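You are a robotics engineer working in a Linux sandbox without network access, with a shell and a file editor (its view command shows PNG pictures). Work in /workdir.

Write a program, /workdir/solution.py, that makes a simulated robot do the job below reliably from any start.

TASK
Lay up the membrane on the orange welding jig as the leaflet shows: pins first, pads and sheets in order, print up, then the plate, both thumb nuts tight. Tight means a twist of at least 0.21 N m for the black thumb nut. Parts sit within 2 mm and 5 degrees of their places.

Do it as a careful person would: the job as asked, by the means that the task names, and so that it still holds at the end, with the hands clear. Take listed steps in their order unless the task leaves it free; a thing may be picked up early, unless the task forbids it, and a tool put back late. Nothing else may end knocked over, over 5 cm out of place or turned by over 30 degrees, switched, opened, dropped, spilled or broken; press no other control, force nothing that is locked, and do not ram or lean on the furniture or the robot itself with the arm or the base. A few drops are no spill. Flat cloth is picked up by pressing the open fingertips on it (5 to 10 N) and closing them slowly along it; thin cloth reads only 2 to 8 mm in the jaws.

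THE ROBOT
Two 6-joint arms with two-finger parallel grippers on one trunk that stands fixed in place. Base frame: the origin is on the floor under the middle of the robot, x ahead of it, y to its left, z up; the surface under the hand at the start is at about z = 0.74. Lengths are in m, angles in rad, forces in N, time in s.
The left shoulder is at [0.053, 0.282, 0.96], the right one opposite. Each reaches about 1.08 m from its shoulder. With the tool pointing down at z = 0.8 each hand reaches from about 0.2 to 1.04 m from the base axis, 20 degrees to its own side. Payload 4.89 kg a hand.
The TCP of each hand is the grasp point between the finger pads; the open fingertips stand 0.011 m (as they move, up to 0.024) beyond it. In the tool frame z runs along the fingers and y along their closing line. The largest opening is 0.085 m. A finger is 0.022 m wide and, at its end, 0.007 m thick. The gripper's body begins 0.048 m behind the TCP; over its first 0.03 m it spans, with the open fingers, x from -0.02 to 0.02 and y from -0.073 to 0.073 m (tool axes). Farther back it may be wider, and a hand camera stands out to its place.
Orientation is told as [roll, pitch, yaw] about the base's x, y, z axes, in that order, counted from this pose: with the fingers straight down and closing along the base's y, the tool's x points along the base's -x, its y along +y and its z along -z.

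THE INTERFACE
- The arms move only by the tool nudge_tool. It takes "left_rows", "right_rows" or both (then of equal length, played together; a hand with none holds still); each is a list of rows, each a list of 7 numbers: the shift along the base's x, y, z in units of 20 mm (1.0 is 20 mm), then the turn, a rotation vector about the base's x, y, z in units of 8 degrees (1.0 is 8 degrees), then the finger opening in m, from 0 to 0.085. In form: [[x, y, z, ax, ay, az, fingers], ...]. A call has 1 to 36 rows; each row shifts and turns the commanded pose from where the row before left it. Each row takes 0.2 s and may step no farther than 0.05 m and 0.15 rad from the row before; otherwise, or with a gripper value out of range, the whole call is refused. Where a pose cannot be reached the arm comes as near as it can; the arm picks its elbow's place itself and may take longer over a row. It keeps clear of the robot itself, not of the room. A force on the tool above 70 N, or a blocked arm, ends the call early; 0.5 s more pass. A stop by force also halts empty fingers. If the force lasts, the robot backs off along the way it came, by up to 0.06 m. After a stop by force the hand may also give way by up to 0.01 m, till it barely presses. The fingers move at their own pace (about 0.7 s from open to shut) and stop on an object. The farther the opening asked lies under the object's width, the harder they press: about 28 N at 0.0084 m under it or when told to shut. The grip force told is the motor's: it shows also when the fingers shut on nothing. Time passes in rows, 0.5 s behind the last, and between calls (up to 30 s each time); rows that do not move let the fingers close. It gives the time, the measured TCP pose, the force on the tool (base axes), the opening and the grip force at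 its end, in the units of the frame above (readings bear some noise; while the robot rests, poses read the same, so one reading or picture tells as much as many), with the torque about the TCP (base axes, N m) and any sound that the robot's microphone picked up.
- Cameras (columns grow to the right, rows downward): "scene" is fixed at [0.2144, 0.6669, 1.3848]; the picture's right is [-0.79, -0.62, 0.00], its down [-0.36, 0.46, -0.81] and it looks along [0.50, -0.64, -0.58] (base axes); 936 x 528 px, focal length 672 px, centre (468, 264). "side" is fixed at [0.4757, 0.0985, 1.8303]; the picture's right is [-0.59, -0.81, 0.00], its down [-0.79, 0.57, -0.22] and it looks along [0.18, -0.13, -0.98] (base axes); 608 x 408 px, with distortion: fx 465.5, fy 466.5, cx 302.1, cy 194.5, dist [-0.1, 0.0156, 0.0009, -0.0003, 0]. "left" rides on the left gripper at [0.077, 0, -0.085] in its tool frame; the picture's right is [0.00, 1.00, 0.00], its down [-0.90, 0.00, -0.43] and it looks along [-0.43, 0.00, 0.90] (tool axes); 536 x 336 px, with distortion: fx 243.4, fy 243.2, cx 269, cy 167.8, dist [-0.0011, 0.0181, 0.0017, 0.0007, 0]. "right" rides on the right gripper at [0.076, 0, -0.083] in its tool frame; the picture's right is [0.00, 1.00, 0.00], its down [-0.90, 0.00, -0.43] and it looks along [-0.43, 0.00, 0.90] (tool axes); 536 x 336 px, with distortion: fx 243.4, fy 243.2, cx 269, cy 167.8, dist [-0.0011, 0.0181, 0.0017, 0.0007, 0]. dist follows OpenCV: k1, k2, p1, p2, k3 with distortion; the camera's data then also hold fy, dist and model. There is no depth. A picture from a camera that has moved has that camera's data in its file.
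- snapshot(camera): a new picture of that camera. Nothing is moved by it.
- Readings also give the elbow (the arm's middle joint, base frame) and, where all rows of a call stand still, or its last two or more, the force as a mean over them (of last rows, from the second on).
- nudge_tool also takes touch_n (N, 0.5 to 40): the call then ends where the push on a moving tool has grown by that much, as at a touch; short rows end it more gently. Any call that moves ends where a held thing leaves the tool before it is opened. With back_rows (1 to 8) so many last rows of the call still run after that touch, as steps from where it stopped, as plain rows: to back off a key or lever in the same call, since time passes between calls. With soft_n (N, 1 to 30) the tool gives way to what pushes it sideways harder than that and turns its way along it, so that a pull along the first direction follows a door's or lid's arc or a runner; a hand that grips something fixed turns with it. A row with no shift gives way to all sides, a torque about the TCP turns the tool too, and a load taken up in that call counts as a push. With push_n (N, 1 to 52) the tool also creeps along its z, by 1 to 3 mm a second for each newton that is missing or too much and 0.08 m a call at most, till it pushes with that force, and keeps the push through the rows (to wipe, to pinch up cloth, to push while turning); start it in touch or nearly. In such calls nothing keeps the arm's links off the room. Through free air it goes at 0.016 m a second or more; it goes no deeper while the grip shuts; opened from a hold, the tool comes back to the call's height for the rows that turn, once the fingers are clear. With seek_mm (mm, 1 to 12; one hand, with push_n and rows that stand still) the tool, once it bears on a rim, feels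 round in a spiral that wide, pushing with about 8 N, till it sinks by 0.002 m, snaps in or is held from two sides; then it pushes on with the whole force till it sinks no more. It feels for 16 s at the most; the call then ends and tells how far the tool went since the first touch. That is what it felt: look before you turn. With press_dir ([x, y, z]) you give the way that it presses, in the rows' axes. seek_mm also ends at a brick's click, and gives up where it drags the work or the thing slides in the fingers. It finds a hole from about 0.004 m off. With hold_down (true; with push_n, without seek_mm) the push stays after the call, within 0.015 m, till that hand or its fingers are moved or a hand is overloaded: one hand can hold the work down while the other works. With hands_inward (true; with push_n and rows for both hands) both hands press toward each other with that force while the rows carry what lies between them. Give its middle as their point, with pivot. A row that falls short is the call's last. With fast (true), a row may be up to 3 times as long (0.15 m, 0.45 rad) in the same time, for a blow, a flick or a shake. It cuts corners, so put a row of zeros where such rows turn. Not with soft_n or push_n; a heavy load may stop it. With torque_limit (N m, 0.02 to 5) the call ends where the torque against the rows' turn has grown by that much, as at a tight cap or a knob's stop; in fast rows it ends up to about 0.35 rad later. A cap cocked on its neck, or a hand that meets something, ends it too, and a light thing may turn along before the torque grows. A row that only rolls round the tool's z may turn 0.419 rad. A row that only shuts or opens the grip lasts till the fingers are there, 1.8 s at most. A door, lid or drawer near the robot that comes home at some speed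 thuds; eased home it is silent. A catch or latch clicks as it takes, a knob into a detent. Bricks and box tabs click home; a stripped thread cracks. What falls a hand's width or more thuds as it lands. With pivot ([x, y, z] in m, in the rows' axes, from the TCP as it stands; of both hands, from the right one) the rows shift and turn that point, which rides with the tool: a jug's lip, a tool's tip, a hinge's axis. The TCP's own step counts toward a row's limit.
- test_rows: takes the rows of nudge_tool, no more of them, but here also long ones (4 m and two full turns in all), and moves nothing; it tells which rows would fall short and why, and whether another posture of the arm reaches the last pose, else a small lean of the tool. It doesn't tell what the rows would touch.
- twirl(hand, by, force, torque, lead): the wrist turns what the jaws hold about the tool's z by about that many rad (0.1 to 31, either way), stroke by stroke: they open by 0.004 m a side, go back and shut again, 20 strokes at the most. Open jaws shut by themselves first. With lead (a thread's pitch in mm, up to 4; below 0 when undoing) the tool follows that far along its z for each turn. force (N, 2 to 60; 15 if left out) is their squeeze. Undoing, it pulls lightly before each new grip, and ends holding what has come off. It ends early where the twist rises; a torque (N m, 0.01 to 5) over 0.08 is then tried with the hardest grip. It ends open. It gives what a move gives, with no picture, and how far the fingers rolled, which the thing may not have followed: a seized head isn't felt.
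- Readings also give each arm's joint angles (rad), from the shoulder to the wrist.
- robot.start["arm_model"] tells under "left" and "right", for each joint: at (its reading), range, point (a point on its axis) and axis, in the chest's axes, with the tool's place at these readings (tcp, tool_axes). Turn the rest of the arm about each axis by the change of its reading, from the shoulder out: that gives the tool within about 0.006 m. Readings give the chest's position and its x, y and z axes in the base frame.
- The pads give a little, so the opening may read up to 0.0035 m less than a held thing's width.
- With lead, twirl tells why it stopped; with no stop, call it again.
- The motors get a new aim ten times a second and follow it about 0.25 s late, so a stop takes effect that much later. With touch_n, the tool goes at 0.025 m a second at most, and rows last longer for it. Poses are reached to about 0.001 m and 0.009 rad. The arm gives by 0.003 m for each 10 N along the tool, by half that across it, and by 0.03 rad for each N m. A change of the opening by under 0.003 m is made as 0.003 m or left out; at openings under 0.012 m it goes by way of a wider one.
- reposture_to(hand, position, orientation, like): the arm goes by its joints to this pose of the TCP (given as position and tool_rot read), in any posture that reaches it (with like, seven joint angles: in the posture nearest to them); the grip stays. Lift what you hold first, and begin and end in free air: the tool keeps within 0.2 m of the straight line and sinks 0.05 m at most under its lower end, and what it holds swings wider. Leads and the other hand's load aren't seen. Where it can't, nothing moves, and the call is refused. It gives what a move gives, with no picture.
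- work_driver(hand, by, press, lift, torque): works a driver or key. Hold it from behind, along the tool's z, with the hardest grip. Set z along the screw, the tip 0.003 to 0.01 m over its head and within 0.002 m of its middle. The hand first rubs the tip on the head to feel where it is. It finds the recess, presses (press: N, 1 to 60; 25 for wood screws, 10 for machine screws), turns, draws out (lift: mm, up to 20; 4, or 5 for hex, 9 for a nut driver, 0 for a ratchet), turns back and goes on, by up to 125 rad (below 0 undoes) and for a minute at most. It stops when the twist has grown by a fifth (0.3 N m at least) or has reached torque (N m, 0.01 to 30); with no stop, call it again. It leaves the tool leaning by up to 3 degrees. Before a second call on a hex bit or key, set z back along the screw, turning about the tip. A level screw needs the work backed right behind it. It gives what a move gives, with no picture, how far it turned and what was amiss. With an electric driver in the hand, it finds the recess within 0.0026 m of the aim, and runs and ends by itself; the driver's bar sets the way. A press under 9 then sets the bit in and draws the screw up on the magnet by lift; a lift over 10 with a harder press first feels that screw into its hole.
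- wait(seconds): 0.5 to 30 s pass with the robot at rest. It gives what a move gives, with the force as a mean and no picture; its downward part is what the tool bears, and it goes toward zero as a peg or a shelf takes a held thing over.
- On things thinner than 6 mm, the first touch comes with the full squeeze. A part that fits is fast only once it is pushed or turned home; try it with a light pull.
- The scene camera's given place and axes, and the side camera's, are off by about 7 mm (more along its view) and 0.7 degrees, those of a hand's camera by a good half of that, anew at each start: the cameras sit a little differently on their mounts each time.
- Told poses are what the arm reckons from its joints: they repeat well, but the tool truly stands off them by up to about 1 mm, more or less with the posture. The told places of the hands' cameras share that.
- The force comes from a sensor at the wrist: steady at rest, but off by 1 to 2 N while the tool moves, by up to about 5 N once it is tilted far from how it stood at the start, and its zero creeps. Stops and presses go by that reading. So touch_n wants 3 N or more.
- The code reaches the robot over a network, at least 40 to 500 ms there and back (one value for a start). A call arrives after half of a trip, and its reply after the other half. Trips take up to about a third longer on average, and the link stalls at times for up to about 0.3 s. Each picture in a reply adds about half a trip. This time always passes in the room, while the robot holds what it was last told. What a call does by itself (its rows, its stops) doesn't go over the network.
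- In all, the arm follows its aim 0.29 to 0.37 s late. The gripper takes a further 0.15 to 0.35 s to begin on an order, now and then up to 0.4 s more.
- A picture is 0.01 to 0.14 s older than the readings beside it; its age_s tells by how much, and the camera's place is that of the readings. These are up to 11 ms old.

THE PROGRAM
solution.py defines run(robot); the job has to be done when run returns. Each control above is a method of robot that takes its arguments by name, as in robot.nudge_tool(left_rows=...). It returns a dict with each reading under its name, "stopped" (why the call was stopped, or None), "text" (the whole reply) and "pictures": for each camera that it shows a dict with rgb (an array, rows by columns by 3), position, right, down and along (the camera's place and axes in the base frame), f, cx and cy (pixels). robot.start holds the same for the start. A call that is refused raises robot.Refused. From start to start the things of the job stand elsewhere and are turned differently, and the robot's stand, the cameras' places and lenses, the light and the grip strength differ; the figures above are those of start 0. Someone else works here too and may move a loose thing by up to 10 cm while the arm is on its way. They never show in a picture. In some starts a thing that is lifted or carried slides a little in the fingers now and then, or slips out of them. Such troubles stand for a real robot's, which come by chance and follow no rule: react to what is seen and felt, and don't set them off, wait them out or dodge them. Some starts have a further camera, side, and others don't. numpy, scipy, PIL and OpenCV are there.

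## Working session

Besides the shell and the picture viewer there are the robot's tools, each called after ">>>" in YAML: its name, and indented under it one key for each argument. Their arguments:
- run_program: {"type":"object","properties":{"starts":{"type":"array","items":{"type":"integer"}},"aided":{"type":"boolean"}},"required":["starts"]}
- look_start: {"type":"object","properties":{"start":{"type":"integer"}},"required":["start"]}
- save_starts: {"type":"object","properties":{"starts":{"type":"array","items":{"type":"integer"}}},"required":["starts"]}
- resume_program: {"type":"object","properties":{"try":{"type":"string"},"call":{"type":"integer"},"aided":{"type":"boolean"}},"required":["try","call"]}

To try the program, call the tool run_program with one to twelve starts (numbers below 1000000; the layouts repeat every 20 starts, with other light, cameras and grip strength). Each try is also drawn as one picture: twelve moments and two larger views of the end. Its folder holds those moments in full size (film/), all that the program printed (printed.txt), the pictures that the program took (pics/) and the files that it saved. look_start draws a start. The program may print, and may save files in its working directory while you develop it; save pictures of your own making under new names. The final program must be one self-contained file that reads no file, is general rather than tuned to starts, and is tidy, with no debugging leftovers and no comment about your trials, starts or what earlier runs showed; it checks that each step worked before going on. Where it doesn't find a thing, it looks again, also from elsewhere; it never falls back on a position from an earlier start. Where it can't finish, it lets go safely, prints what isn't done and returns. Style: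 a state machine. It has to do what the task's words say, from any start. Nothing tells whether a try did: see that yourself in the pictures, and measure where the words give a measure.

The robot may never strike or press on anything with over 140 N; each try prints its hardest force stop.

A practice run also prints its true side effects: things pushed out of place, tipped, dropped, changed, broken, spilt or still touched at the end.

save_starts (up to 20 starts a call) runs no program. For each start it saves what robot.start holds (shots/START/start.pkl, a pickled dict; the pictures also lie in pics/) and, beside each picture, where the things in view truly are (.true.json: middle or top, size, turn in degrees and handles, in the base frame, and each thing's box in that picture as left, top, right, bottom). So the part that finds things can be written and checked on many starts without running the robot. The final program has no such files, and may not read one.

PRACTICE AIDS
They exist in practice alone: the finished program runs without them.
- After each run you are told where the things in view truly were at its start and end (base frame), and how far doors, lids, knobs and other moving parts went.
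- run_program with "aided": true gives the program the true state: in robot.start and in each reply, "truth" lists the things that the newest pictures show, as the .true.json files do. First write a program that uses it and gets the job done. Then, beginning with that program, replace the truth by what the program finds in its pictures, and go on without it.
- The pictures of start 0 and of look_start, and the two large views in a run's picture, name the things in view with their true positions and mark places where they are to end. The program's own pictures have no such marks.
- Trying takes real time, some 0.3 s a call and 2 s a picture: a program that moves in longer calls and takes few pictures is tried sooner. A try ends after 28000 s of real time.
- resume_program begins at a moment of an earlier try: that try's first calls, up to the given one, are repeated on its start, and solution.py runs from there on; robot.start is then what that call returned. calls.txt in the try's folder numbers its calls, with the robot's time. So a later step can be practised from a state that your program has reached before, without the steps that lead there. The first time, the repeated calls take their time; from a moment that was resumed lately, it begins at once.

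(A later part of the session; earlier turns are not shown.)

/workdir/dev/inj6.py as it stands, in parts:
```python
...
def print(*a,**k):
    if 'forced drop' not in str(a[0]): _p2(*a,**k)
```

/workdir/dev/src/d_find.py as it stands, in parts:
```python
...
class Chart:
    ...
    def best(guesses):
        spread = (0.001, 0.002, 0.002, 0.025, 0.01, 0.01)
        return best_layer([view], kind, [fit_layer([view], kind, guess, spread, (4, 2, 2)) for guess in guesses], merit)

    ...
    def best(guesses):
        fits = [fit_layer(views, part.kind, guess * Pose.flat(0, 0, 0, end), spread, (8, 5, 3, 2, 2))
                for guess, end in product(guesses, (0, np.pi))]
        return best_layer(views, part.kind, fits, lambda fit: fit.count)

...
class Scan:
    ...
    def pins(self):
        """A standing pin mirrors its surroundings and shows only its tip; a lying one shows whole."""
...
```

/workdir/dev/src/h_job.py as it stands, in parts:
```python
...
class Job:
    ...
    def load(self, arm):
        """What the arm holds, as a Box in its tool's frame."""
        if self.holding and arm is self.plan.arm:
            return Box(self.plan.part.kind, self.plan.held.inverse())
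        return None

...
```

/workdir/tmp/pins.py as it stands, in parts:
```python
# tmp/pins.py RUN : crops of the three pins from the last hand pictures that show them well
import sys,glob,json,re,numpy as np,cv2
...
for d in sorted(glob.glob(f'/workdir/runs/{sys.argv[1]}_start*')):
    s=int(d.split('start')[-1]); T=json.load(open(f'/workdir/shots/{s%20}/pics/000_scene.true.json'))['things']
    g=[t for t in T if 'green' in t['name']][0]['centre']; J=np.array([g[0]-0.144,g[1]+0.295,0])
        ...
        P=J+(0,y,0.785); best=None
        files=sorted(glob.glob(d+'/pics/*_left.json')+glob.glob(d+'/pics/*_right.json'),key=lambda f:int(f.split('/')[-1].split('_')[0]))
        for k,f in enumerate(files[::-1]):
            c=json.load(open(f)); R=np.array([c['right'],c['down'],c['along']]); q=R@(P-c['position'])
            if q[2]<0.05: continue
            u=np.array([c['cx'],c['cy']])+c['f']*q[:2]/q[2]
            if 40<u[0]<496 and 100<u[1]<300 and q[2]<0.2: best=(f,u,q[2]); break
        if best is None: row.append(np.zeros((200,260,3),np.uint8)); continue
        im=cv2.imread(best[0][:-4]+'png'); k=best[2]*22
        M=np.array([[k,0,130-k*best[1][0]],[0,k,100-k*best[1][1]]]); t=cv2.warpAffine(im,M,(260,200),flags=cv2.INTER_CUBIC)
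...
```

View /workdir/tmp/pins.png

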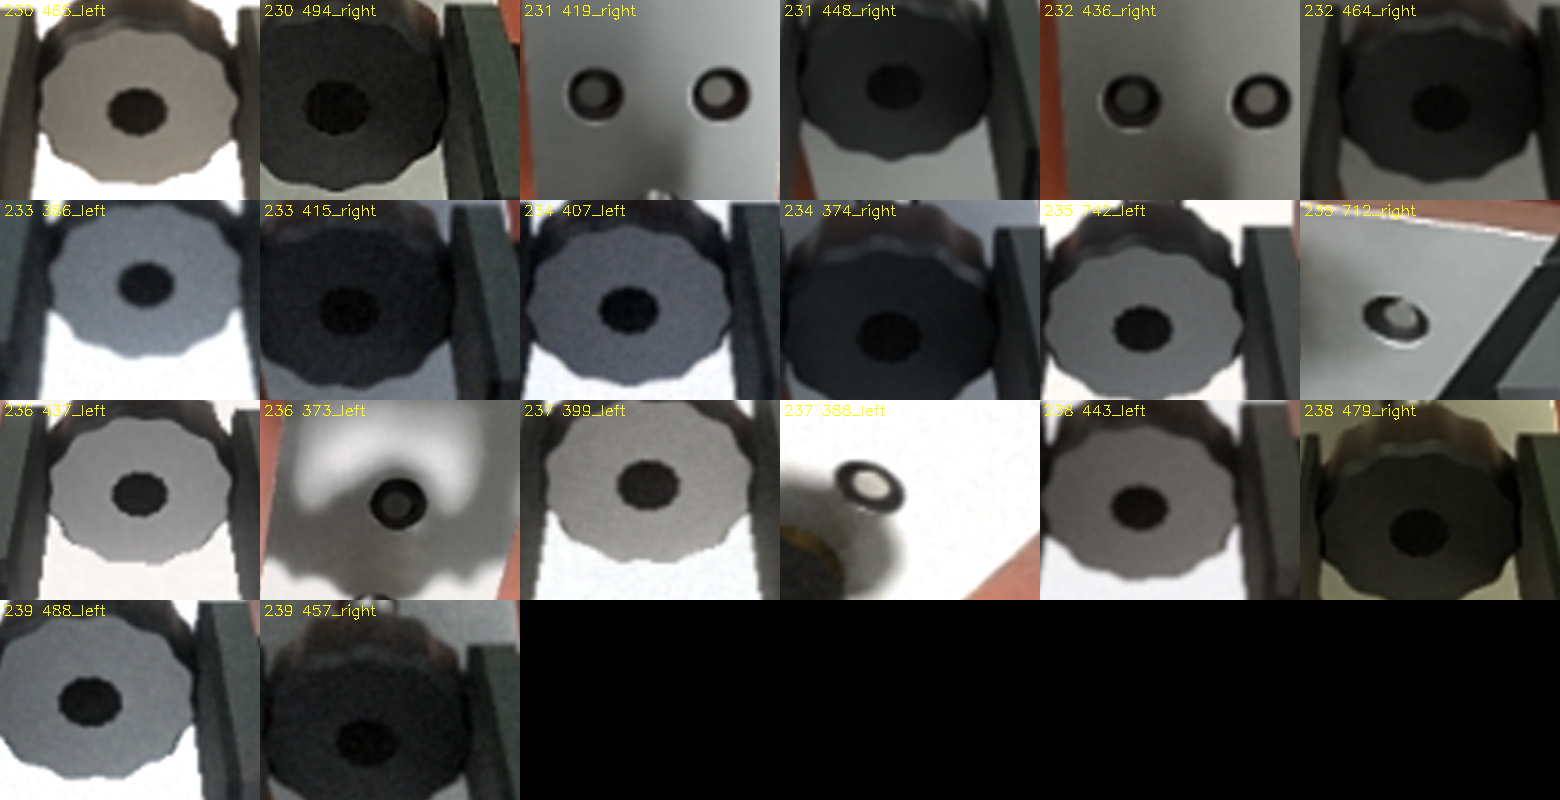

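```bash
cd /workdir && python3 - <<'E'
s=open('tmp/pins.py').read()
s=s.replace("            if q[2]<0.05: continue\n","""            tcp=np.array(c['position'])+0.1097*R[2]-0.0325*R[1]*1.0
            if q[2]<0.05 or min(np.hypot(*(tcp-J-(0,e,0))[:2]) for e in(.108,-.108))<0.012: continue
""").replace("and q[2]<0.2:","and q[2]<0.22 and (u[1]>150 or 200<u[0]<335):").replace("k=best[2]*22","k=best[2]*16")
open('tmp/pins.py','w').write(s)
E
tmp/py tmp/pins.py 035
```

```text
(no output)
```

View /workdir/tmp/pins.png

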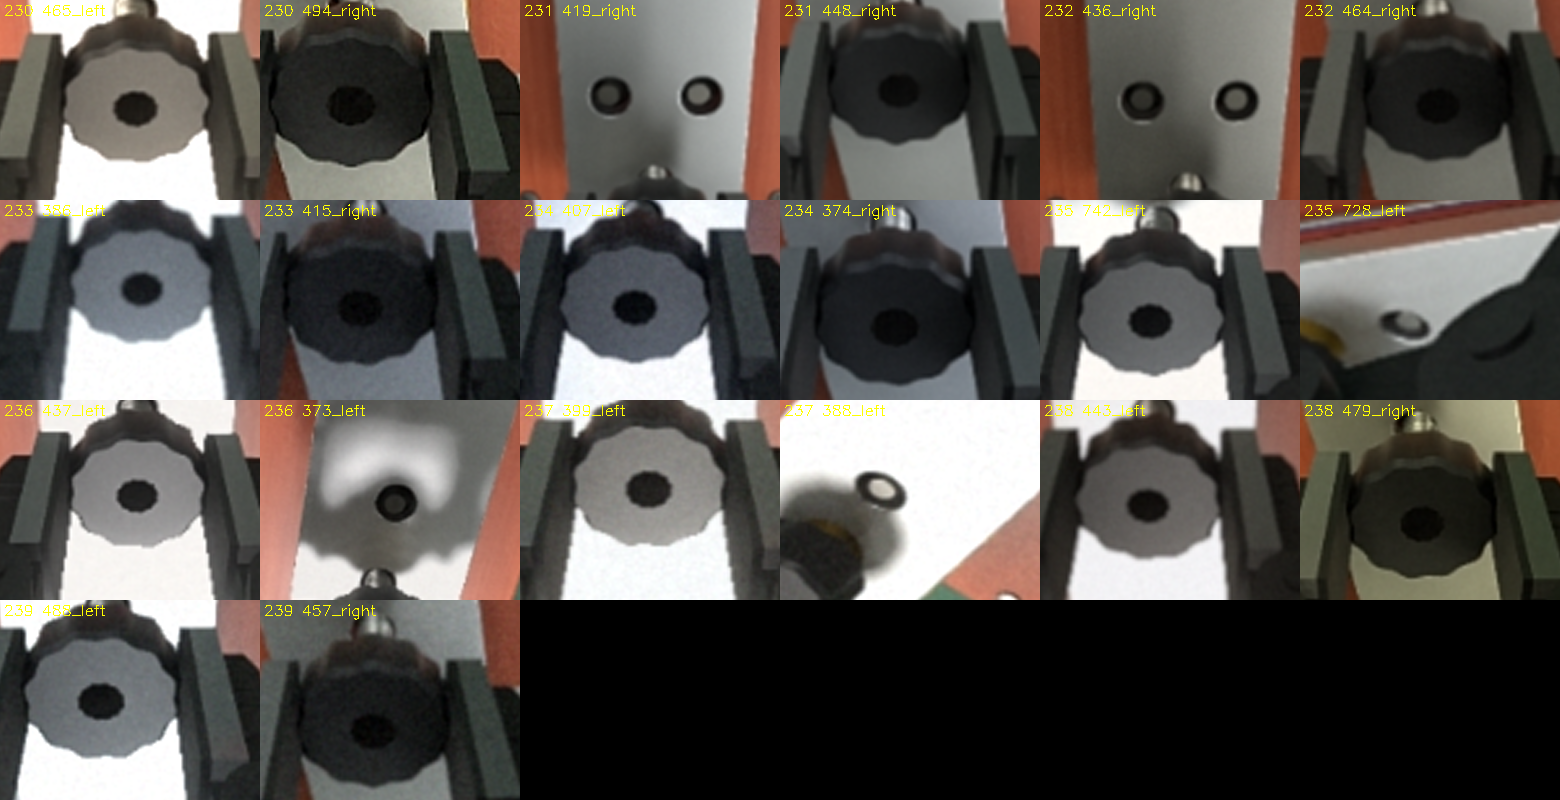

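```bash
cd /workdir && sed -i 's/-0.0325\*R\[1\]\*1.0/+0.0327*R[1]/' tmp/pins.py && tmp/py tmp/pins.py 035
```

```text
(no output)
```

View /workdir/tmp/pins.png

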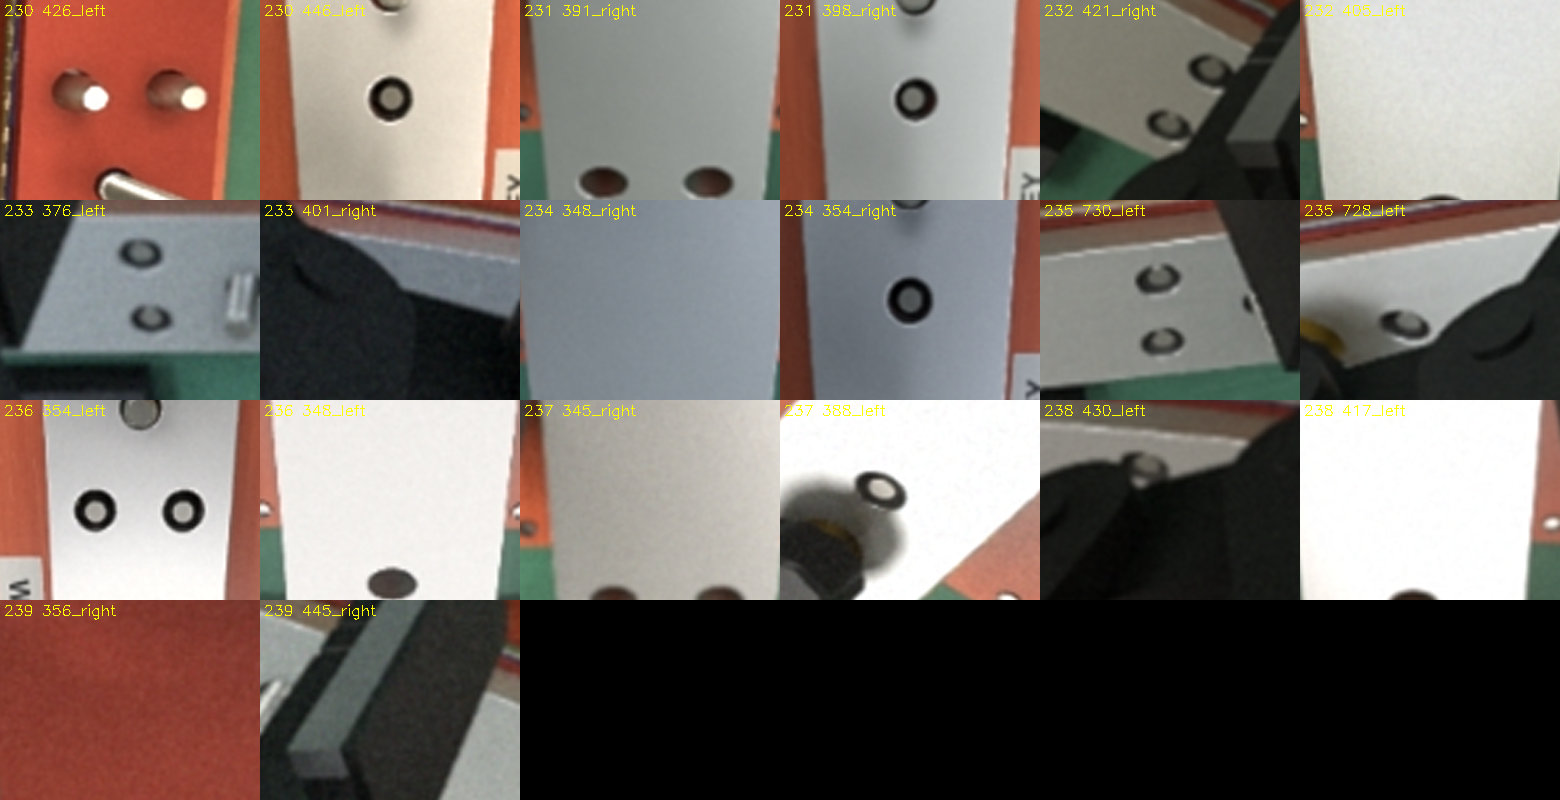

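```bash
cd /workdir && cat > tmp/pins2.py <<'E'
# tmp/pins2.py RUN START... : for each end of the jig, crops from the last hand pictures with empty jaws that show it
import sys,glob,json,re,numpy as np,cv2
rows=[]
for s in map(int,sys.argv[2:]):
    d=f'/workdir/runs/{sys.argv[1]}_start{s}'; T=json.load(open(f'/workdir/shots/{s%20}/pics/000_scene.true.json'))['things']
    g=[t for t in T if 'green' in t['name']][0]['centre']; J=np.array([g[0]-0.144,g[1]+0.295,0]); row=[]
    files=sorted(glob.glob(d+'/pics/*_left.json')+glob.glob(d+'/pics/*_right.json'),key=lambda f:int(f.split('/')[-1].split('_')[0]))
    for y in (0.082,-0.082):
        P=J+(0,y,0.785); out=[]
        for f in files[::-1]:
            c=json.load(open(f)); R=np.array([c['right'],c['down'],c['along']]); q=R@(P-c['position'])
            tcp=np.array(c['position'])+0.1097*R[2]+0.0327*R[1]
            if q[2]<0.05 or (abs(tcp[0]-J[0])<0.01 and tcp[2]<0.835 and abs(tcp[1]-J[1])<0.13): continue
            u=np.array([c['cx'],c['cy']])+c['f']*q[:2]/q[2]
            if 30<u[0]<506 and 20<u[1]<315 and q[2]<0.25 and (u[1]>165 or 215<u[0]<320):
                im=cv2.imread(f[:-4]+'png'); k=q[2]*13
                t=cv2.warpAffine(im,np.array([[k,0,100-k*u[0]],[0,k,80-k*u[1]]]),(200,160),flags=cv2.INTER_CUBIC)
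                cv2.putText(t,f"{s} {f.split('/')[-1][:-5]}",(3,15),0,0.5,(0,255,255),1); out.append(t)
        row+=(out+[np.zeros((160,200,3),np.uint8)]*4)[:4]
    rows.append(np.hstack(row))
cv2.imwrite('/workdir/tmp/pins.png',np.vstack(rows))
E
tmp/py tmp/pins2.py 035 233 236 237 239
```

```text
(no output)
```

View /workdir/tmp/pins.png

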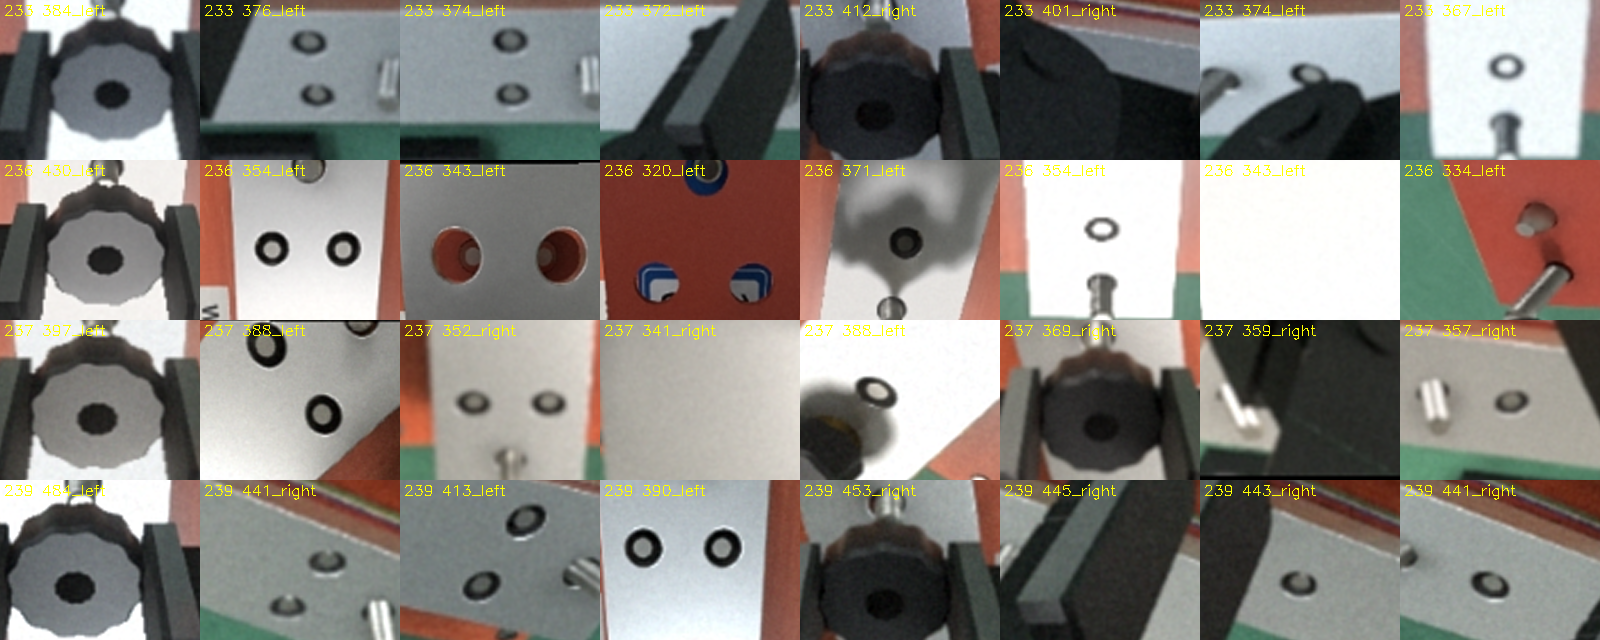

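>>> run_program:
  starts: [240,241,242,243,244,245,246,247,248,249]

```text
start 240: the program ran to its end; ended at 1333 s after 427 calls; force stops 0; side effects: none; picture: runs/036_start240/film.png
truly, at the start (base frame, m): silicone pad middle [0.782, 0.314, 0.769], turned -89.0 degrees; green circuit sheet middle [0.864, -0.278, 0.768], turned -91.0 degrees; yellow spacer sheet middle [0.864, 0.31, 0.768], turned -89.0 degrees; white circuit sheet middle [0.7, -0.276, 0.768], turned -91.0 degrees; blue face sheet middle [0.7, 0.312, 0.768], turned -89.0 degrees; silicone pad middle [0.782, -0.28, 0.769], turned -91.0 degrees; pressure plate middle [0.91, 0.017, 0.744], turned -91.0 degrees; register pin middle [0.862, 0.147, 0.754], turned -52.0 degrees; register pin middle [0.852, 0.022, 0.754], turned 87.0 degrees; register pin middle [0.804, -0.079, 0.754], turned 32.0 degrees; black thumb nut middle [0.809, 0.148, 0.749], turned 126.0 degrees; black thumb nut middle [0.595, 0.034, 0.749], turned -117.0 degrees; keycap middle [0.717, 0.52, 0.751], turned -85.0 degrees; keycap middle [0.764, 0.522, 0.751], turned -91.0 degrees; keycap middle [0.815, 0.523, 0.751], turned -88.0 degrees; keycap middle [0.715, 0.574, 0.751], turned -91.0 degrees
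truly, at the end (base frame, m): silicone pad middle [0.72, 0.018, 0.769], turned -90.0 degrees; green circuit sheet middle [0.72, 0.017, 0.771], turned -90.0 degrees; yellow spacer sheet middle [0.72, 0.017, 0.772], turned -90.0 degrees; white circuit sheet middle [0.72, 0.017, 0.773], turned -90.0 degrees; blue face sheet middle [0.72, 0.017, 0.774], turned -90.0 degrees; silicone pad middle [0.72, 0.017, 0.776], turned -90.0 degrees; pressure plate middle [0.72, 0.017, 0.782], turned -90.0 degrees; register pin middle [0.732, 0.099, 0.77], turned -52.0 degrees; register pin middle [0.708, 0.099, 0.77], turned 135.0 degrees; register pin middle [0.72, -0.065, 0.77], turned 91.0 degrees; black thumb nut middle [0.72, 0.125, 0.794], turned 31.0 degrees; black thumb nut middle [0.72, -0.091, 0.794], turned 160.0 degrees; keycap middle [0.717, 0.52, 0.751], turned -85.0 degrees; keycap middle [0.715, 0.574, 0.751], turned -91.0 degrees; keycap middle [0.715, 0.624, 0.751], turned -93.0 degrees; keycap middle [0.764, 0.522, 0.751], turned -91.0 degrees
Step 1 is done: pin
Step 2 is done: pin
Step 3 is done: pin
Step 4 is done: pad
Step 5 is done: green
Step 6 is done: yellow
Step 7 is done: white
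Step 8 is done: blue
Step 9 is done: pad
Step 10 is done: plate
Step 11 is done: nut
tighten: the nut does not get tight
Step 12 is done: nut

start 241: the program ran to its end; ended at 1126 s after 410 calls; force stops 0; side effects: none; picture: runs/036_start241/film.png
truly, at the start (base frame, m): silicone pad middle [0.632, 0.314, 0.769], turned -89.0 degrees; green circuit sheet middle [0.714, -0.278, 0.768], turned -91.0 degrees; yellow spacer sheet middle [0.714, 0.31, 0.768], turned -89.0 degrees; white circuit sheet middle [0.55, -0.276, 0.768], turned -91.0 degrees; blue face sheet middle [0.55, 0.312, 0.768], turned -89.0 degrees; silicone pad middle [0.632, -0.28, 0.769], turned -91.0 degrees; pressure plate middle [0.76, 0.015, 0.744], turned -92.0 degrees; register pin middle [0.68, 0.059, 0.758], turned -90.0 degrees; register pin middle [0.702, 0.025, 0.754], turned 26.0 degrees; register pin middle [0.488, -0.024, 0.754], turned -21.0 degrees; black thumb nut middle [0.805, 0.235, 0.749], turned 113.0 degrees; black thumb nut middle [0.399, -0.318, 0.749], turned -126.0 degrees; keycap middle [0.713, 0.521, 0.751], turned -87.0 degrees; keycap middle [0.665, 0.523, 0.751], turned -88.0 degrees; keycap middle [0.614, 0.522, 0.751], turned -91.0 degrees; keycap middle [0.567, 0.521, 0.751], turned -85.0 degrees
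truly, at the end (base frame, m): silicone pad middle [0.57, 0.017, 0.769], turned -90.0 degrees; green circuit sheet middle [0.57, 0.017, 0.771], turned -90.0 degrees; yellow spacer sheet middle [0.57, 0.018, 0.772], turned -90.0 degrees; white circuit sheet middle [0.57, 0.017, 0.773], turned -90.0 degrees; blue face sheet middle [0.57, 0.018, 0.774], turned -90.0 degrees; silicone pad middle [0.57, 0.017, 0.776], turned -90.0 degrees; pressure plate middle [0.57, 0.016, 0.782], turned -90.0 degrees; black thumb nut middle [0.57, 0.126, 0.794], turned 54.0 degrees; black thumb nut middle [0.57, -0.09, 0.794], turned -53.0 degrees; keycap middle [0.567, 0.521, 0.751], turned -85.0 degrees; keycap middle [0.565, 0.574, 0.751], turned -91.0 degrees; keycap middle [0.614, 0.522, 0.751], turned -91.0 degrees; keycap middle [0.565, 0.624, 0.751], turned -93.0 degrees; keycap middle [0.616, 0.573, 0.751], turned -94.0 degrees; keycap middle [0.613, 0.621, 0.751], turned -85.0 degrees; keycap middle [0.665, 0.523, 0.751], turned -88.0 degrees
Step 1 is done: pin
Step 2 is done: pin
Step 3 is done: pin
Step 4 is done: pad
Step 5 is done: green
Step 6 is done: yellow
Step 7 is done: white
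Step 8 is done: blue
Step 9 is done: pad
Step 10 is done: plate
Step 11 is done: nut
Step 12 is done: nut

start 242: the program ran to its end; ended at 1267 s after 415 calls; force stops 0; side effects: none; picture: runs/036_start242/film.png
truly, at the start (base frame, m): silicone pad middle [0.682, 0.264, 0.769], turned -89.0 degrees; green circuit sheet middle [0.764, -0.328, 0.768], turned -91.0 degrees; yellow spacer sheet middle [0.764, 0.26, 0.768], turned -89.0 degrees; white circuit sheet middle [0.6, -0.326, 0.768], turned -91.0 degrees; blue face sheet middle [0.6, 0.262, 0.768], turned -89.0 degrees; silicone pad middle [0.682, -0.33, 0.769], turned -91.0 degrees; pressure plate middle [0.795, -0.028, 0.744], turned -96.0 degrees; register pin middle [0.702, 0.048, 0.754], turned -34.0 degrees; register pin middle [0.73, -0.033, 0.758], turned -90.0 degrees; register pin middle [0.73, -0.075, 0.758], turned -90.0 degrees; black thumb nut middle [0.696, 0.1, 0.749], turned -16.0 degrees; black thumb nut middle [0.866, -0.348, 0.749], turned -119.0 degrees; keycap middle [0.715, 0.473, 0.751], turned -88.0 degrees; keycap middle [0.664, 0.472, 0.751], turned -91.0 degrees; keycap middle [0.763, 0.471, 0.751], turned -88.0 degrees; keycap middle [0.617, 0.47, 0.751], turned -85.0 degrees
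truly, at the end (base frame, m): silicone pad middle [0.62, -0.032, 0.769], turned -90.0 degrees; green circuit sheet middle [0.62, -0.033, 0.771], turned -90.0 degrees; yellow spacer sheet middle [0.62, -0.033, 0.772], turned -90.0 degrees; white circuit sheet middle [0.62, -0.033, 0.773], turned -90.0 degrees; blue face sheet middle [0.62, -0.033, 0.774], turned -90.0 degrees; silicone pad middle [0.62, -0.033, 0.776], turned -90.0 degrees; pressure plate middle [0.62, -0.033, 0.782], turned -90.0 degrees; register pin middle [0.632, 0.049, 0.77], turned -45.0 degrees; register pin middle [0.62, -0.115, 0.77], turned -131.0 degrees; register pin middle [0.608, 0.049, 0.77], turned -79.0 degrees; black thumb nut middle [0.62, 0.075, 0.794], turned 60.0 degrees; black thumb nut middle [0.62, -0.141, 0.794], turned -38.0 degrees; keycap middle [0.617, 0.47, 0.751], turned -85.0 degrees; keycap middle [0.615, 0.524, 0.751], turned -91.0 degrees; keycap middle [0.615, 0.574, 0.751], turned -93.0 degrees; keycap middle [0.664, 0.472, 0.751], turned -91.0 degrees
Step 1 is done: pin
Step 2 is done: pin
Step 3 is done: pin
Step 4 is done: pad
Step 5 is done: green
Step 6 is done: yellow
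Step 7 is done: white
Step 8 is done: blue
Step 9 is done: pad
Step 10 is done: plate
tighten: the nut does not get tight
Step 11 is done: nut
Step 12 is done: nut

start 243: the program ran to its end; ended at 1160 s after 418 calls; force stops 0; side effects: none; picture: runs/036_start243/film.png
truly, at the start (base frame, m): silicone pad middle [0.832, 0.264, 0.769], turned -89.0 degrees; green circuit sheet middle [0.914, -0.328, 0.768], turned -91.0 degrees; yellow spacer sheet middle [0.914, 0.26, 0.768], turned -89.0 degrees; white circuit sheet middle [0.75, -0.326, 0.768], turned -91.0 degrees; blue face sheet middle [0.75, 0.262, 0.768], turned -89.0 degrees; silicone pad middle [0.832, -0.33, 0.769], turned -91.0 degrees; pressure plate middle [0.942, -0.02, 0.744], turned -89.0 degrees; register pin middle [0.646, 0.213, 0.754], turned -141.0 degrees; register pin middle [0.88, -0.033, 0.758], turned -90.0 degrees; register pin middle [0.838, -0.031, 0.754], turned 79.0 degrees; black thumb nut middle [0.684, 0.133, 0.749], turned -27.0 degrees; black thumb nut middle [0.628, -0.017, 0.749], turned -55.0 degrees; keycap middle [0.767, 0.47, 0.751], turned -85.0 degrees; keycap middle [0.814, 0.472, 0.751], turned -91.0 degrees; keycap middle [0.765, 0.524, 0.751], turned -91.0 degrees
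truly, at the end (base frame, m): silicone pad middle [0.77, -0.033, 0.776], turned -90.0 degrees; green circuit sheet middle [0.77, -0.033, 0.771], turned -90.0 degrees; yellow spacer sheet middle [0.77, -0.033, 0.772], turned -90.0 degrees; white circuit sheet middle [0.77, -0.033, 0.773], turned -90.0 degrees; blue face sheet middle [0.77, -0.033, 0.774], turned -90.0 degrees; silicone pad middle [0.77, -0.033, 0.769], turned -90.0 degrees; pressure plate middle [0.77, -0.034, 0.782], turned -90.0 degrees; register pin middle [0.758, 0.049, 0.771], turned -142.0 degrees; register pin middle [0.782, 0.049, 0.771], turned 49.0 degrees; register pin middle [0.77, -0.115, 0.771], turned 129.0 degrees; black thumb nut middle [0.77, 0.075, 0.794], turned -143.0 degrees; black thumb nut middle [0.77, -0.141, 0.794], turned -32.0 degrees; keycap middle [0.767, 0.47, 0.751], turned -85.0 degrees; keycap middle [0.765, 0.524, 0.751], turned -91.0 degrees; keycap middle [0.765, 0.574, 0.751], turned -93.0 degrees; keycap middle [0.766, 0.623, 0.751], turned -90.0 degrees
Step 1 is done: pin
Step 2 is done: pin
Step 3 is done: pin
Step 4 is done: pad
Step 5 is done: green
Step 6 is done: yellow
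Step 7 is done: white
Step 8 is done: blue
Step 9 is done: pad
Step 10 is done: plate
Step 11 is done: nut
Step 12 is done: nut

start 244: the program ran to its end; ended at 1105 s after 438 calls; force stops 0; side effects: none; picture: runs/036_start244/film.png
truly, at the start (base frame, m): silicone pad middle [0.832, 0.364, 0.769], turned -89.0 degrees; green circuit sheet middle [0.914, -0.228, 0.768], turned -91.0 degrees; yellow spacer sheet middle [0.914, 0.36, 0.768], turned -89.0 degrees; white circuit sheet middle [0.75, -0.226, 0.768], turned -91.0 degrees; blue face sheet middle [0.75, 0.362, 0.768], turned -89.0 degrees; silicone pad middle [0.832, -0.23, 0.769], turned -91.0 degrees; pressure plate middle [0.952, 0.087, 0.744], turned -93.0 degrees; register pin middle [0.602, 0.221, 0.754], turned -94.0 degrees; register pin middle [0.88, 0.067, 0.758], turned -90.0 degrees; register pin middle [0.858, -0.033, 0.754], turned 120.0 degrees; black thumb nut middle [0.601, 0.299, 0.749], turned 160.0 degrees; black thumb nut middle [0.907, -0.086, 0.749], turned -129.0 degrees
truly, at the end (base frame, m): silicone pad middle [0.77, 0.067, 0.769], turned -90.0 degrees; green circuit sheet middle [0.77, 0.067, 0.771], turned -90.0 degrees; yellow spacer sheet middle [0.77, 0.068, 0.772], turned -90.0 degrees; white circuit sheet middle [0.77, 0.068, 0.773], turned -90.0 degrees; blue face sheet middle [0.77, 0.067, 0.774], turned -90.0 degrees; silicone pad middle [0.771, 0.067, 0.776], turned -90.0 degrees; pressure plate middle [0.771, 0.068, 0.782], turned -90.0 degrees; black thumb nut middle [0.77, 0.175, 0.794], turned 54.0 degrees; black thumb nut middle [0.77, -0.041, 0.794], turned 52.0 degrees; keycap middle [0.767, 0.57, 0.751],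 turned -85.0 degrees; keycap middle [0.765, 0.624, 0.751], turned -91.0 degrees; keycap middle [0.765, 0.674, 0.751], turned -93.0 degrees; keycap middle [0.814, 0.572, 0.751], turned -91.0 degrees; keycap middle [0.816, 0.623, 0.751], turned -94.0 degrees; keycap middle [0.766, 0.723, 0.751], turned -90.0 degrees
Step 1 is done: pin
Step 2 is done: pin
Step 3 is done: pin
Step 4 is done: pad
Step 5 is done: green
Step 6 is done: yellow
Step 7 is done: white
Step 8 is done: blue
Step 9 is done: pad
Step 10 is done: plate
Step 11 is done: nut
Step 12 is done: nut

start 245: the program ran to its end; ended at 1131 s after 405 calls; force stops 0; side effects: none; picture: runs/036_start245/film.png
truly, at the start (base frame, m): silicone pad middle [0.782, 0.364, 0.769], turned -89.0 degrees; green circuit sheet middle [0.864, -0.228, 0.768], turned -91.0 degrees; yellow spacer sheet middle [0.864, 0.36, 0.768], turned -89.0 degrees; white circuit sheet middle [0.7, -0.226, 0.768], turned -91.0 degrees; blue face sheet middle [0.7, 0.362, 0.768], turned -89.0 degrees; silicone pad middle [0.782, -0.23, 0.769], turned -91.0 degrees; pressure plate middle [0.887, 0.054, 0.744], turned -84.0 degrees; register pin middle [0.807, 0.182, 0.754], turned 176.0 degrees; register pin middle [0.782, 0.084, 0.754], turned 83.0 degrees; register pin middle [0.786, 0.029, 0.754], turned -56.0 degrees; black thumb nut middle [1.097, 0.223, 0.749], turned 18.0 degrees; black thumb nut middle [0.579, -0.139, 0.749], turned 151.0 degrees; keycap middle [0.717, 0.57, 0.751], turned -85.0 degrees; keycap middle [0.764, 0.572, 0.751], turned -91.0 degrees; keycap middle [0.715, 0.624, 0.751], turned -91.0 degrees; keycap middle [0.815, 0.573, 0.751], turned -88.0 degrees
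truly, at the end (base frame, m): silicone pad middle [0.72, 0.068, 0.769], turned -90.0 degrees; green circuit sheet middle [0.72, 0.067, 0.771], turned -90.0 degrees; yellow spacer sheet middle [0.72, 0.067, 0.772], turned -90.0 degrees; white circuit sheet middle [0.72, 0.067, 0.773], turned -90.0 degrees; blue face sheet middle [0.72, 0.067, 0.774], turned -90.0 degrees; silicone pad middle [0.72, 0.067, 0.776], turned -90.0 degrees; pressure plate middle [0.72, 0.067, 0.782], turned -90.0 degrees; register pin middle [0.732, 0.149, 0.77], turned 146.0 degrees; register pin middle [0.708, 0.15, 0.77], turned 133.0 degrees; register pin middle [0.72, -0.015, 0.77], turned -106.0 degrees; black thumb nut middle [0.72, 0.175, 0.794], turned 134.0 degrees; black thumb nut middle [0.72, -0.041, 0.794], turned 91.0 degrees; keycap tray middle [0.79, 0.647, 0.745], turned -90.0 degrees
Step 1 is done: pin
Step 2 is done: pin
Step 3 is done: pin
Step 4 is done: pad
Step 5 is done: green
Step 6 is done: yellow
Step 7 is done: white
Step 8 is done: blue
Step 9 is done: pad
Step 10 is done: plate
Step 11 is done: nut
Step 12 is done: nut

start 246: the program ran to its end; ended at 1086 s after 432 calls; force stops 0; side effects: none; picture: runs/036_start246/film.png
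truly, at the start (base frame, m): silicone pad middle [0.832, 0.264, 0.769], turned -89.0 degrees; green circuit sheet middle [0.914, -0.328, 0.768], turned -91.0 degrees; yellow spacer sheet middle [0.914, 0.26, 0.768], turned -89.0 degrees; white circuit sheet middle [0.75, -0.326, 0.768], turned -91.0 degrees; blue face sheet middle [0.75, 0.262, 0.768], turned -89.0 degrees; silicone pad middle [0.832, -0.33, 0.769], turned -91.0 degrees; pressure plate middle [0.944, -0.077, 0.744], turned -96.0 degrees; register pin middle [0.968, 0.098, 0.754], turned -165.0 degrees; register pin middle [0.88, -0.033, 0.758], turned -90.0 degrees; register pin middle [0.837, -0.147, 0.754], turned 34.0 degrees; black thumb nut middle [0.977, 0.14, 0.749], turned -12.0 degrees; black thumb nut middle [0.815, -0.2, 0.749], turned 144.0 degrees; keycap middle [0.767, 0.47, 0.751], turned -85.0 degrees
truly, at the end (base frame, m): silicone pad middle [0.77, -0.033, 0.769], turned -90.0 degrees; green circuit sheet middle [0.77, -0.033, 0.771], turned -90.0 degrees; yellow spacer sheet middle [0.77, -0.032, 0.772], turned -90.0 degrees; white circuit sheet middle [0.769, -0.033, 0.773], turned -90.0 degrees; blue face sheet middle [0.769, -0.033, 0.774], turned -90.0 degrees; silicone pad middle [0.77, -0.033, 0.776], turned -90.0 degrees; pressure plate middle [0.77, -0.033, 0.782], turned -90.0 degrees; register pin middle [0.782, 0.05, 0.771], turned -36.0 degrees; black thumb nut middle [0.77, 0.075, 0.794], turned 73.0 degrees; black thumb nut middle [0.77, -0.141, 0.794], turned 109.0 degrees; keycap middle [0.767, 0.47, 0.751], turned -85.0 degrees; keycap middle [0.765, 0.524, 0.751], turned -91.0 degrees; keycap middle [0.765, 0.574, 0.751], turned -93.0 degrees; keycap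 middle [0.814, 0.472, 0.751], turned -91.0 degrees; keycap middle [0.816, 0.523, 0.751], turned -94.0 degrees; keycap middle [0.813, 0.571, 0.751], turned -85.0 degrees
Step 1 is done: pin
Step 2 is done: pin
Step 3 is done: pin
Step 4 is done: pad
Step 5 is done: green
Step 6 is done: yellow
Step 7 is done: white
Step 8 is done: blue
Step 9 is done: pad
Step 10 is done: plate
Step 11 is done: nut
Step 12 is done: nut

start 247: the program ran to its end; ended at 1164 s after 393 calls; force stops 0; side effects: none; picture: runs/036_start247/film.png
truly, at the start (base frame, m): silicone pad middle [0.732, 0.314, 0.769], turned -89.0 degrees; green circuit sheet middle [0.814, -0.278, 0.768], turned -91.0 degrees; yellow spacer sheet middle [0.814, 0.31, 0.768], turned -89.0 degrees; white circuit sheet middle [0.65, -0.276, 0.768], turned -91.0 degrees; blue face sheet middle [0.65, 0.312, 0.768], turned -89.0 degrees; silicone pad middle [0.732, -0.28, 0.769], turned -91.0 degrees; pressure plate middle [0.86, 0.017, 0.744], turned -91.0 degrees; register pin middle [0.797, 0.129, 0.754], turned 156.0 degrees; register pin middle [0.78, 0.017, 0.758], turned -90.0 degrees; register pin middle [0.766, -0.085, 0.754], turned 175.0 degrees; black thumb nut middle [0.485, 0.358, 0.749], turned -142.0 degrees; black thumb nut middle [0.804, -0.067, 0.749], turned 179.0 degrees
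truly, at the end (base frame, m): silicone pad middle [0.67, 0.018, 0.776], turned -90.0 degrees; green circuit sheet middle [0.669, 0.017, 0.771], turned -90.0 degrees; yellow spacer sheet middle [0.669, 0.017, 0.772], turned -90.0 degrees; white circuit sheet middle [0.67, 0.017, 0.773], turned -90.0 degrees; blue face sheet middle [0.669, 0.017, 0.774], turned -90.0 degrees; silicone pad middle [0.67, 0.017, 0.769], turned -90.0 degrees; pressure plate middle [0.669, 0.018, 0.782], turned -90.0 degrees; register pin middle [0.682, 0.099, 0.771], turned 126.0 degrees; register pin middle [0.658, 0.099, 0.77], turned -79.0 degrees; register pin middle [0.67, -0.065, 0.771], turned -135.0 degrees; black thumb nut middle [0.67, 0.125, 0.794], turned 117.0 degrees; black thumb nut middle [0.67, -0.091, 0.794], turned -74.0 degrees; keycap middle [0.667, 0.52, 0.751], turned -85.0 degrees; keycap middle [0.714, 0.522, 0.751], turned -91.0 degrees; keycap middle [0.716, 0.573, 0.751], turned -94.0 degrees; keycap middle [0.666, 0.673, 0.751], turned -90.0 degrees
Step 1 is done: pin
Step 2 is done: pin
Step 3 is done: pin
Step 4 is done: pad
Step 5 is done: green
Step 6 is done: yellow
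Step 7 is done: white
Step 8 is done: blue
Step 9 is done: pad
Step 10 is done: plate
Step 11 is done: nut
Step 12 is done: nut

start 248: the program ran to its end; ended at 1310 s after 527 calls; force stops 0; side effects: none; picture: runs/036_start248/film.png
truly, at the start (base frame, m): silicone pad middle [0.682, 0.264, 0.769], turned -89.0 degrees; green circuit sheet middle [0.764, -0.328, 0.768], turned -91.0 degrees; yellow spacer sheet middle [0.764, 0.26, 0.768], turned -89.0 degrees; white circuit sheet middle [0.6, -0.326, 0.768], turned -91.0 degrees; blue face sheet middle [0.6, 0.262, 0.768], turned -89.0 degrees; silicone pad middle [0.682, -0.33, 0.769], turned -91.0 degrees; pressure plate middle [0.79, -0.014, 0.744], turned -87.0 degrees; register pin middle [0.693, 0.052, 0.745], turned 93.0 degrees; register pin middle [0.73, -0.033, 0.758], turned -90.0 degrees; register pin middle [0.73, -0.075, 0.758], turned -90.0 degrees; black thumb nut middle [0.723, 0.097, 0.749], turned -99.0 degrees; black thumb nut middle [0.486, -0.292, 0.749], turned -158.0 degrees; keycap middle [0.617, 0.47, 0.751], turned -85.0 degrees; keycap middle [0.664, 0.472, 0.751], turned -91.0 degrees; keycap middle [0.715, 0.473, 0.751], turned -88.0 degrees; keycap middle [0.763, 0.471, 0.751], turned -88.0 degrees
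truly, at the end (base frame, m): silicone pad middle [0.62, -0.033, 0.77], turned -90.0 degrees; green circuit sheet middle [0.62, -0.033, 0.772], turned -90.0 degrees; yellow spacer sheet middle [0.62, -0.033, 0.773], turned -90.0 degrees; white circuit sheet middle [0.62, -0.033, 0.774], turned -90.0 degrees; blue face sheet middle [0.62, -0.033, 0.775], turned -90.0 degrees; silicone pad middle [0.619, -0.033, 0.777], turned -90.0 degrees; pressure plate middle [0.619, -0.033, 0.782], turned -90.0 degrees; register pin middle [0.608, 0.049, 0.771], turned 82.0 degrees; register pin middle [0.62, -0.115, 0.771], turned -56.0 degrees; black thumb nut middle [0.62, 0.075, 0.795], turned -171.0 degrees; black thumb nut middle [0.62, -0.141, 0.794], turned 177.0 degrees; keycap middle [0.617, 0.47, 0.751], turned -85.0 degrees; keycap middle [0.615, 0.524, 0.751], turned -91.0 degrees; keycap middle [0.615, 0.574, 0.751], turned -93.0 degrees; keycap middle [0.664, 0.472, 0.751], turned -91.0 degrees; keycap middle [0.666, 0.523, 0.751], turned -94.0 degrees
Step 1 is done: pin
Step 2 is done: pin
inspect: the pin is not where it seemed to be
Step 3 is done: pin
Step 4 is done: pad
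Step 5 is done: green
carry_layer: the left arm was stopped in row 12 (left hand): the held thing left the tool; the commanded pose is now the measured one
Step 6 is done: yellow
Step 7 is done: white
Step 8 is done: blue
Step 9 is done: pad
Step 10 is done: plate
Step 11 is done: nut
pick: the nut is not in the jaws
inspect: the nut is not where it seemed to be
Step 12 is done: nut

start 249: the program ran to its end; ended at 1064 s after 425 calls; force stops 0; side effects: none; picture: runs/036_start249/film.png
truly, at the start (base frame, m): silicone pad middle [0.832, 0.364, 0.769], turned -89.0 degrees; green circuit sheet middle [0.914, -0.228, 0.768], turned -91.0 degrees; yellow spacer sheet middle [0.914, 0.36, 0.768], turned -89.0 degrees; white circuit sheet middle [0.75, -0.226, 0.768], turned -91.0 degrees; blue face sheet middle [0.75, 0.362, 0.768], turned -89.0 degrees; silicone pad middle [0.832, -0.23, 0.769], turned -91.0 degrees; pressure plate middle [0.947, 0.084, 0.744], turned -91.0 degrees; register pin middle [0.89, 0.155, 0.754], turned 83.0 degrees; register pin middle [0.833, 0.067, 0.754], turned -47.0 degrees; register pin middle [0.88, 0.025, 0.758], turned -90.0 degrees; black thumb nut middle [0.636, 0.276, 0.749], turned -66.0 degrees; black thumb nut middle [0.843, 0.013, 0.749], turned -12.0 degrees
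truly, at the end (base frame, m): silicone pad middle [0.77, 0.068, 0.776], turned -90.0 degrees; green circuit sheet middle [0.77, 0.067, 0.771], turned -90.0 degrees; yellow spacer sheet middle [0.77, 0.068, 0.772], turned -90.0 degrees; white circuit sheet middle [0.77, 0.067, 0.773], turned -90.0 degrees; blue face sheet middle [0.77, 0.068, 0.774], turned -90.0 degrees; silicone pad middle [0.77, 0.067, 0.769], turned -90.0 degrees; pressure plate middle [0.77, 0.068, 0.782], turned -90.0 degrees; register pin middle [0.782, 0.149, 0.771], turned -17.0 degrees; register pin middle [0.77, -0.015, 0.771], turned -86.0 degrees; black thumb nut middle [0.77, 0.175, 0.794], turned -179.0 degrees; black thumb nut middle [0.77, -0.041, 0.794], turned -106.0 degrees; keycap middle [0.767, 0.57, 0.751], turned -85.0 degrees; keycap middle [0.765, 0.624, 0.751], turned -91.0 degrees; keycap middle [0.765, 0.674, 0.751], turned -93.0 degrees; keycap middle [0.814, 0.572, 0.751], turned -91.0 degrees; keycap middle [0.816, 0.623, 0.751], turned -94.0 degrees
Step 1 is done: pin
Step 2 is done: pin
Step 3 is done: pin
Step 4 is done: pad
Step 5 is done: green
Step 6 is done: yellow
Step 7 is done: white
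Step 8 is done: blue
Step 9 is done: pad
Step 10 is done: plate
Step 11 is done: nut
Step 12 is done: nut
```

```bash
cd /workdir; for s in 240 242; do echo == $s; grep -n -B1 twirl runs/036_start$s/calls.txt | cut -d: -f2- | cut -d- -f2- | tr '\n' ';'; echo; done; for s in 241 243 244 245 248; do echo == $s; grep -B1 twirl runs/036_start$s/calls.txt | tr '\n' ';'; echo; done
```

```text
== 240
366 709.9 s nudge_tool;367 773.3 s twirl;368 836.4 s twirl;369 912.5 s twirl;-;392 954.9 s nudge_tool;393 1019.2 s twirl;394 1082.7 s twirl;395 1157.0 s twirl;396 1219.6 s twirl;-;420 1254.6 s nudge_tool;421 1318.8 s twirl;
== 242
353 594.7 s nudge_tool;354 661.1 s twirl;355 724.5 s twirl;356 789.6 s twirl;357 857.2 s twirl;-;383 890.2 s nudge_tool;384 941.3 s twirl;-;405 978.7 s nudge_tool;406 1044.7 s twirl;407 1108.1 s twirl;408 1169.6 s twirl;409 1254.9 s twirl;
== 241
370 743.8 s nudge_tool;371 807.8 s twirl;372 869.8 s twirl;373 905.9 s twirl;--;401 955.3 s nudge_tool;402 1021.0 s twirl;403 1086.3 s twirl;404 1111.9 s twirl;
== 243
383 767.2 s nudge_tool;384 833.8 s twirl;385 898.8 s twirl;386 937.2 s twirl;--;409 982.1 s nudge_tool;410 1052.0 s twirl;411 1118.4 s twirl;412 1145.2 s twirl;
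== 244
381 697.6 s nudge_tool;382 760.0 s twirl;383 823.0 s twirl;384 858.8 s twirl;--;429 938.6 s nudge_tool;430 1003.4 s twirl;431 1065.6 s twirl;432 1090.3 s twirl;
== 245
351 689.5 s nudge_tool;352 757.0 s twirl;353 822.2 s twirl;354 859.0 s twirl;--;396 945.4 s nudge_tool;397 1012.2 s twirl;398 1079.2 s twirl;399 1117.3 s twirl;
== 248
431 843.8 s nudge_tool;432 911.3 s twirl;433 984.3 s twirl;--;518 1123.7 s nudge_tool;519 1191.2 s twirl;520 1256.9 s twirl;521 1294.9 s twirl;
```

```bash
cd /workdir && cat runs/02[26]_*/log.txt | grep twirl | sed -E 's/.*w=[0-9.]+ [0-9.]+ //' | sed -E 's/[0-9]+\.[0-9]+/N/g; s/[0-9]+ strokes/K strokes/' | sort | uniq -c | sort -rn | head -12
```

```text
     52 fingers rolled: N | strokes: 6
     22 fingers rolled: N | strokes: 4 | stopped: the twist at the wrist rose to the torque asked for
     21 fingers rolled: N | strokes: 7
     12 fingers rolled: N | strokes: 3 | stopped: the twist at the wrist rose to the torque asked for
      3 stops so far: 1, the hardest at 70 N | fingers rolled: N | strokes: 6
      2 stops so far: 1, the hardest at 70 N | fingers rolled: N | strokes: 4 | stopped: the twist at the wrist rose to the torque asked for
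      1 stops so far: 1, the hardest at 70 N | fingers rolled: N | strokes: 7
      1 fingers rolled: N | strokes: 8 | stopped: the twist at the wrist rose to the torque asked for
      1 fingers rolled: N | strokes: 5 | stopped: the twist at the wrist rose to the torque asked for
```

```bash
cd /workdir && cat > solution.py <<'E'
def run(robot):
    s=robot.start; hand=min(('left','right'),key=lambda h:s[h+'_position'][2]); print(hand,s[hand+'_position'],s[hand+'_gripper_width'],s[hand+'_gripper_force'])
    for k in range(6):
        r=robot.twirl(hand=hand,by=31,lead=1.25,torque=0.40)
        print(round(r['time_s']),r[hand+'_position'],r[hand+'_tool_rot'],r[hand+'_wrist_torque'],r[hand+'_gripper_width'],[l for l in r['text'].split('\n') if not l.startswith(('left_','right_','chest','time_s','truth'))],[(t['centre'],t['yaw']) for t in r.get('truth',[]) if 'nut' in t['name']])
        if 'rose' in r['text']: break
E
```

```text
(no output)
```

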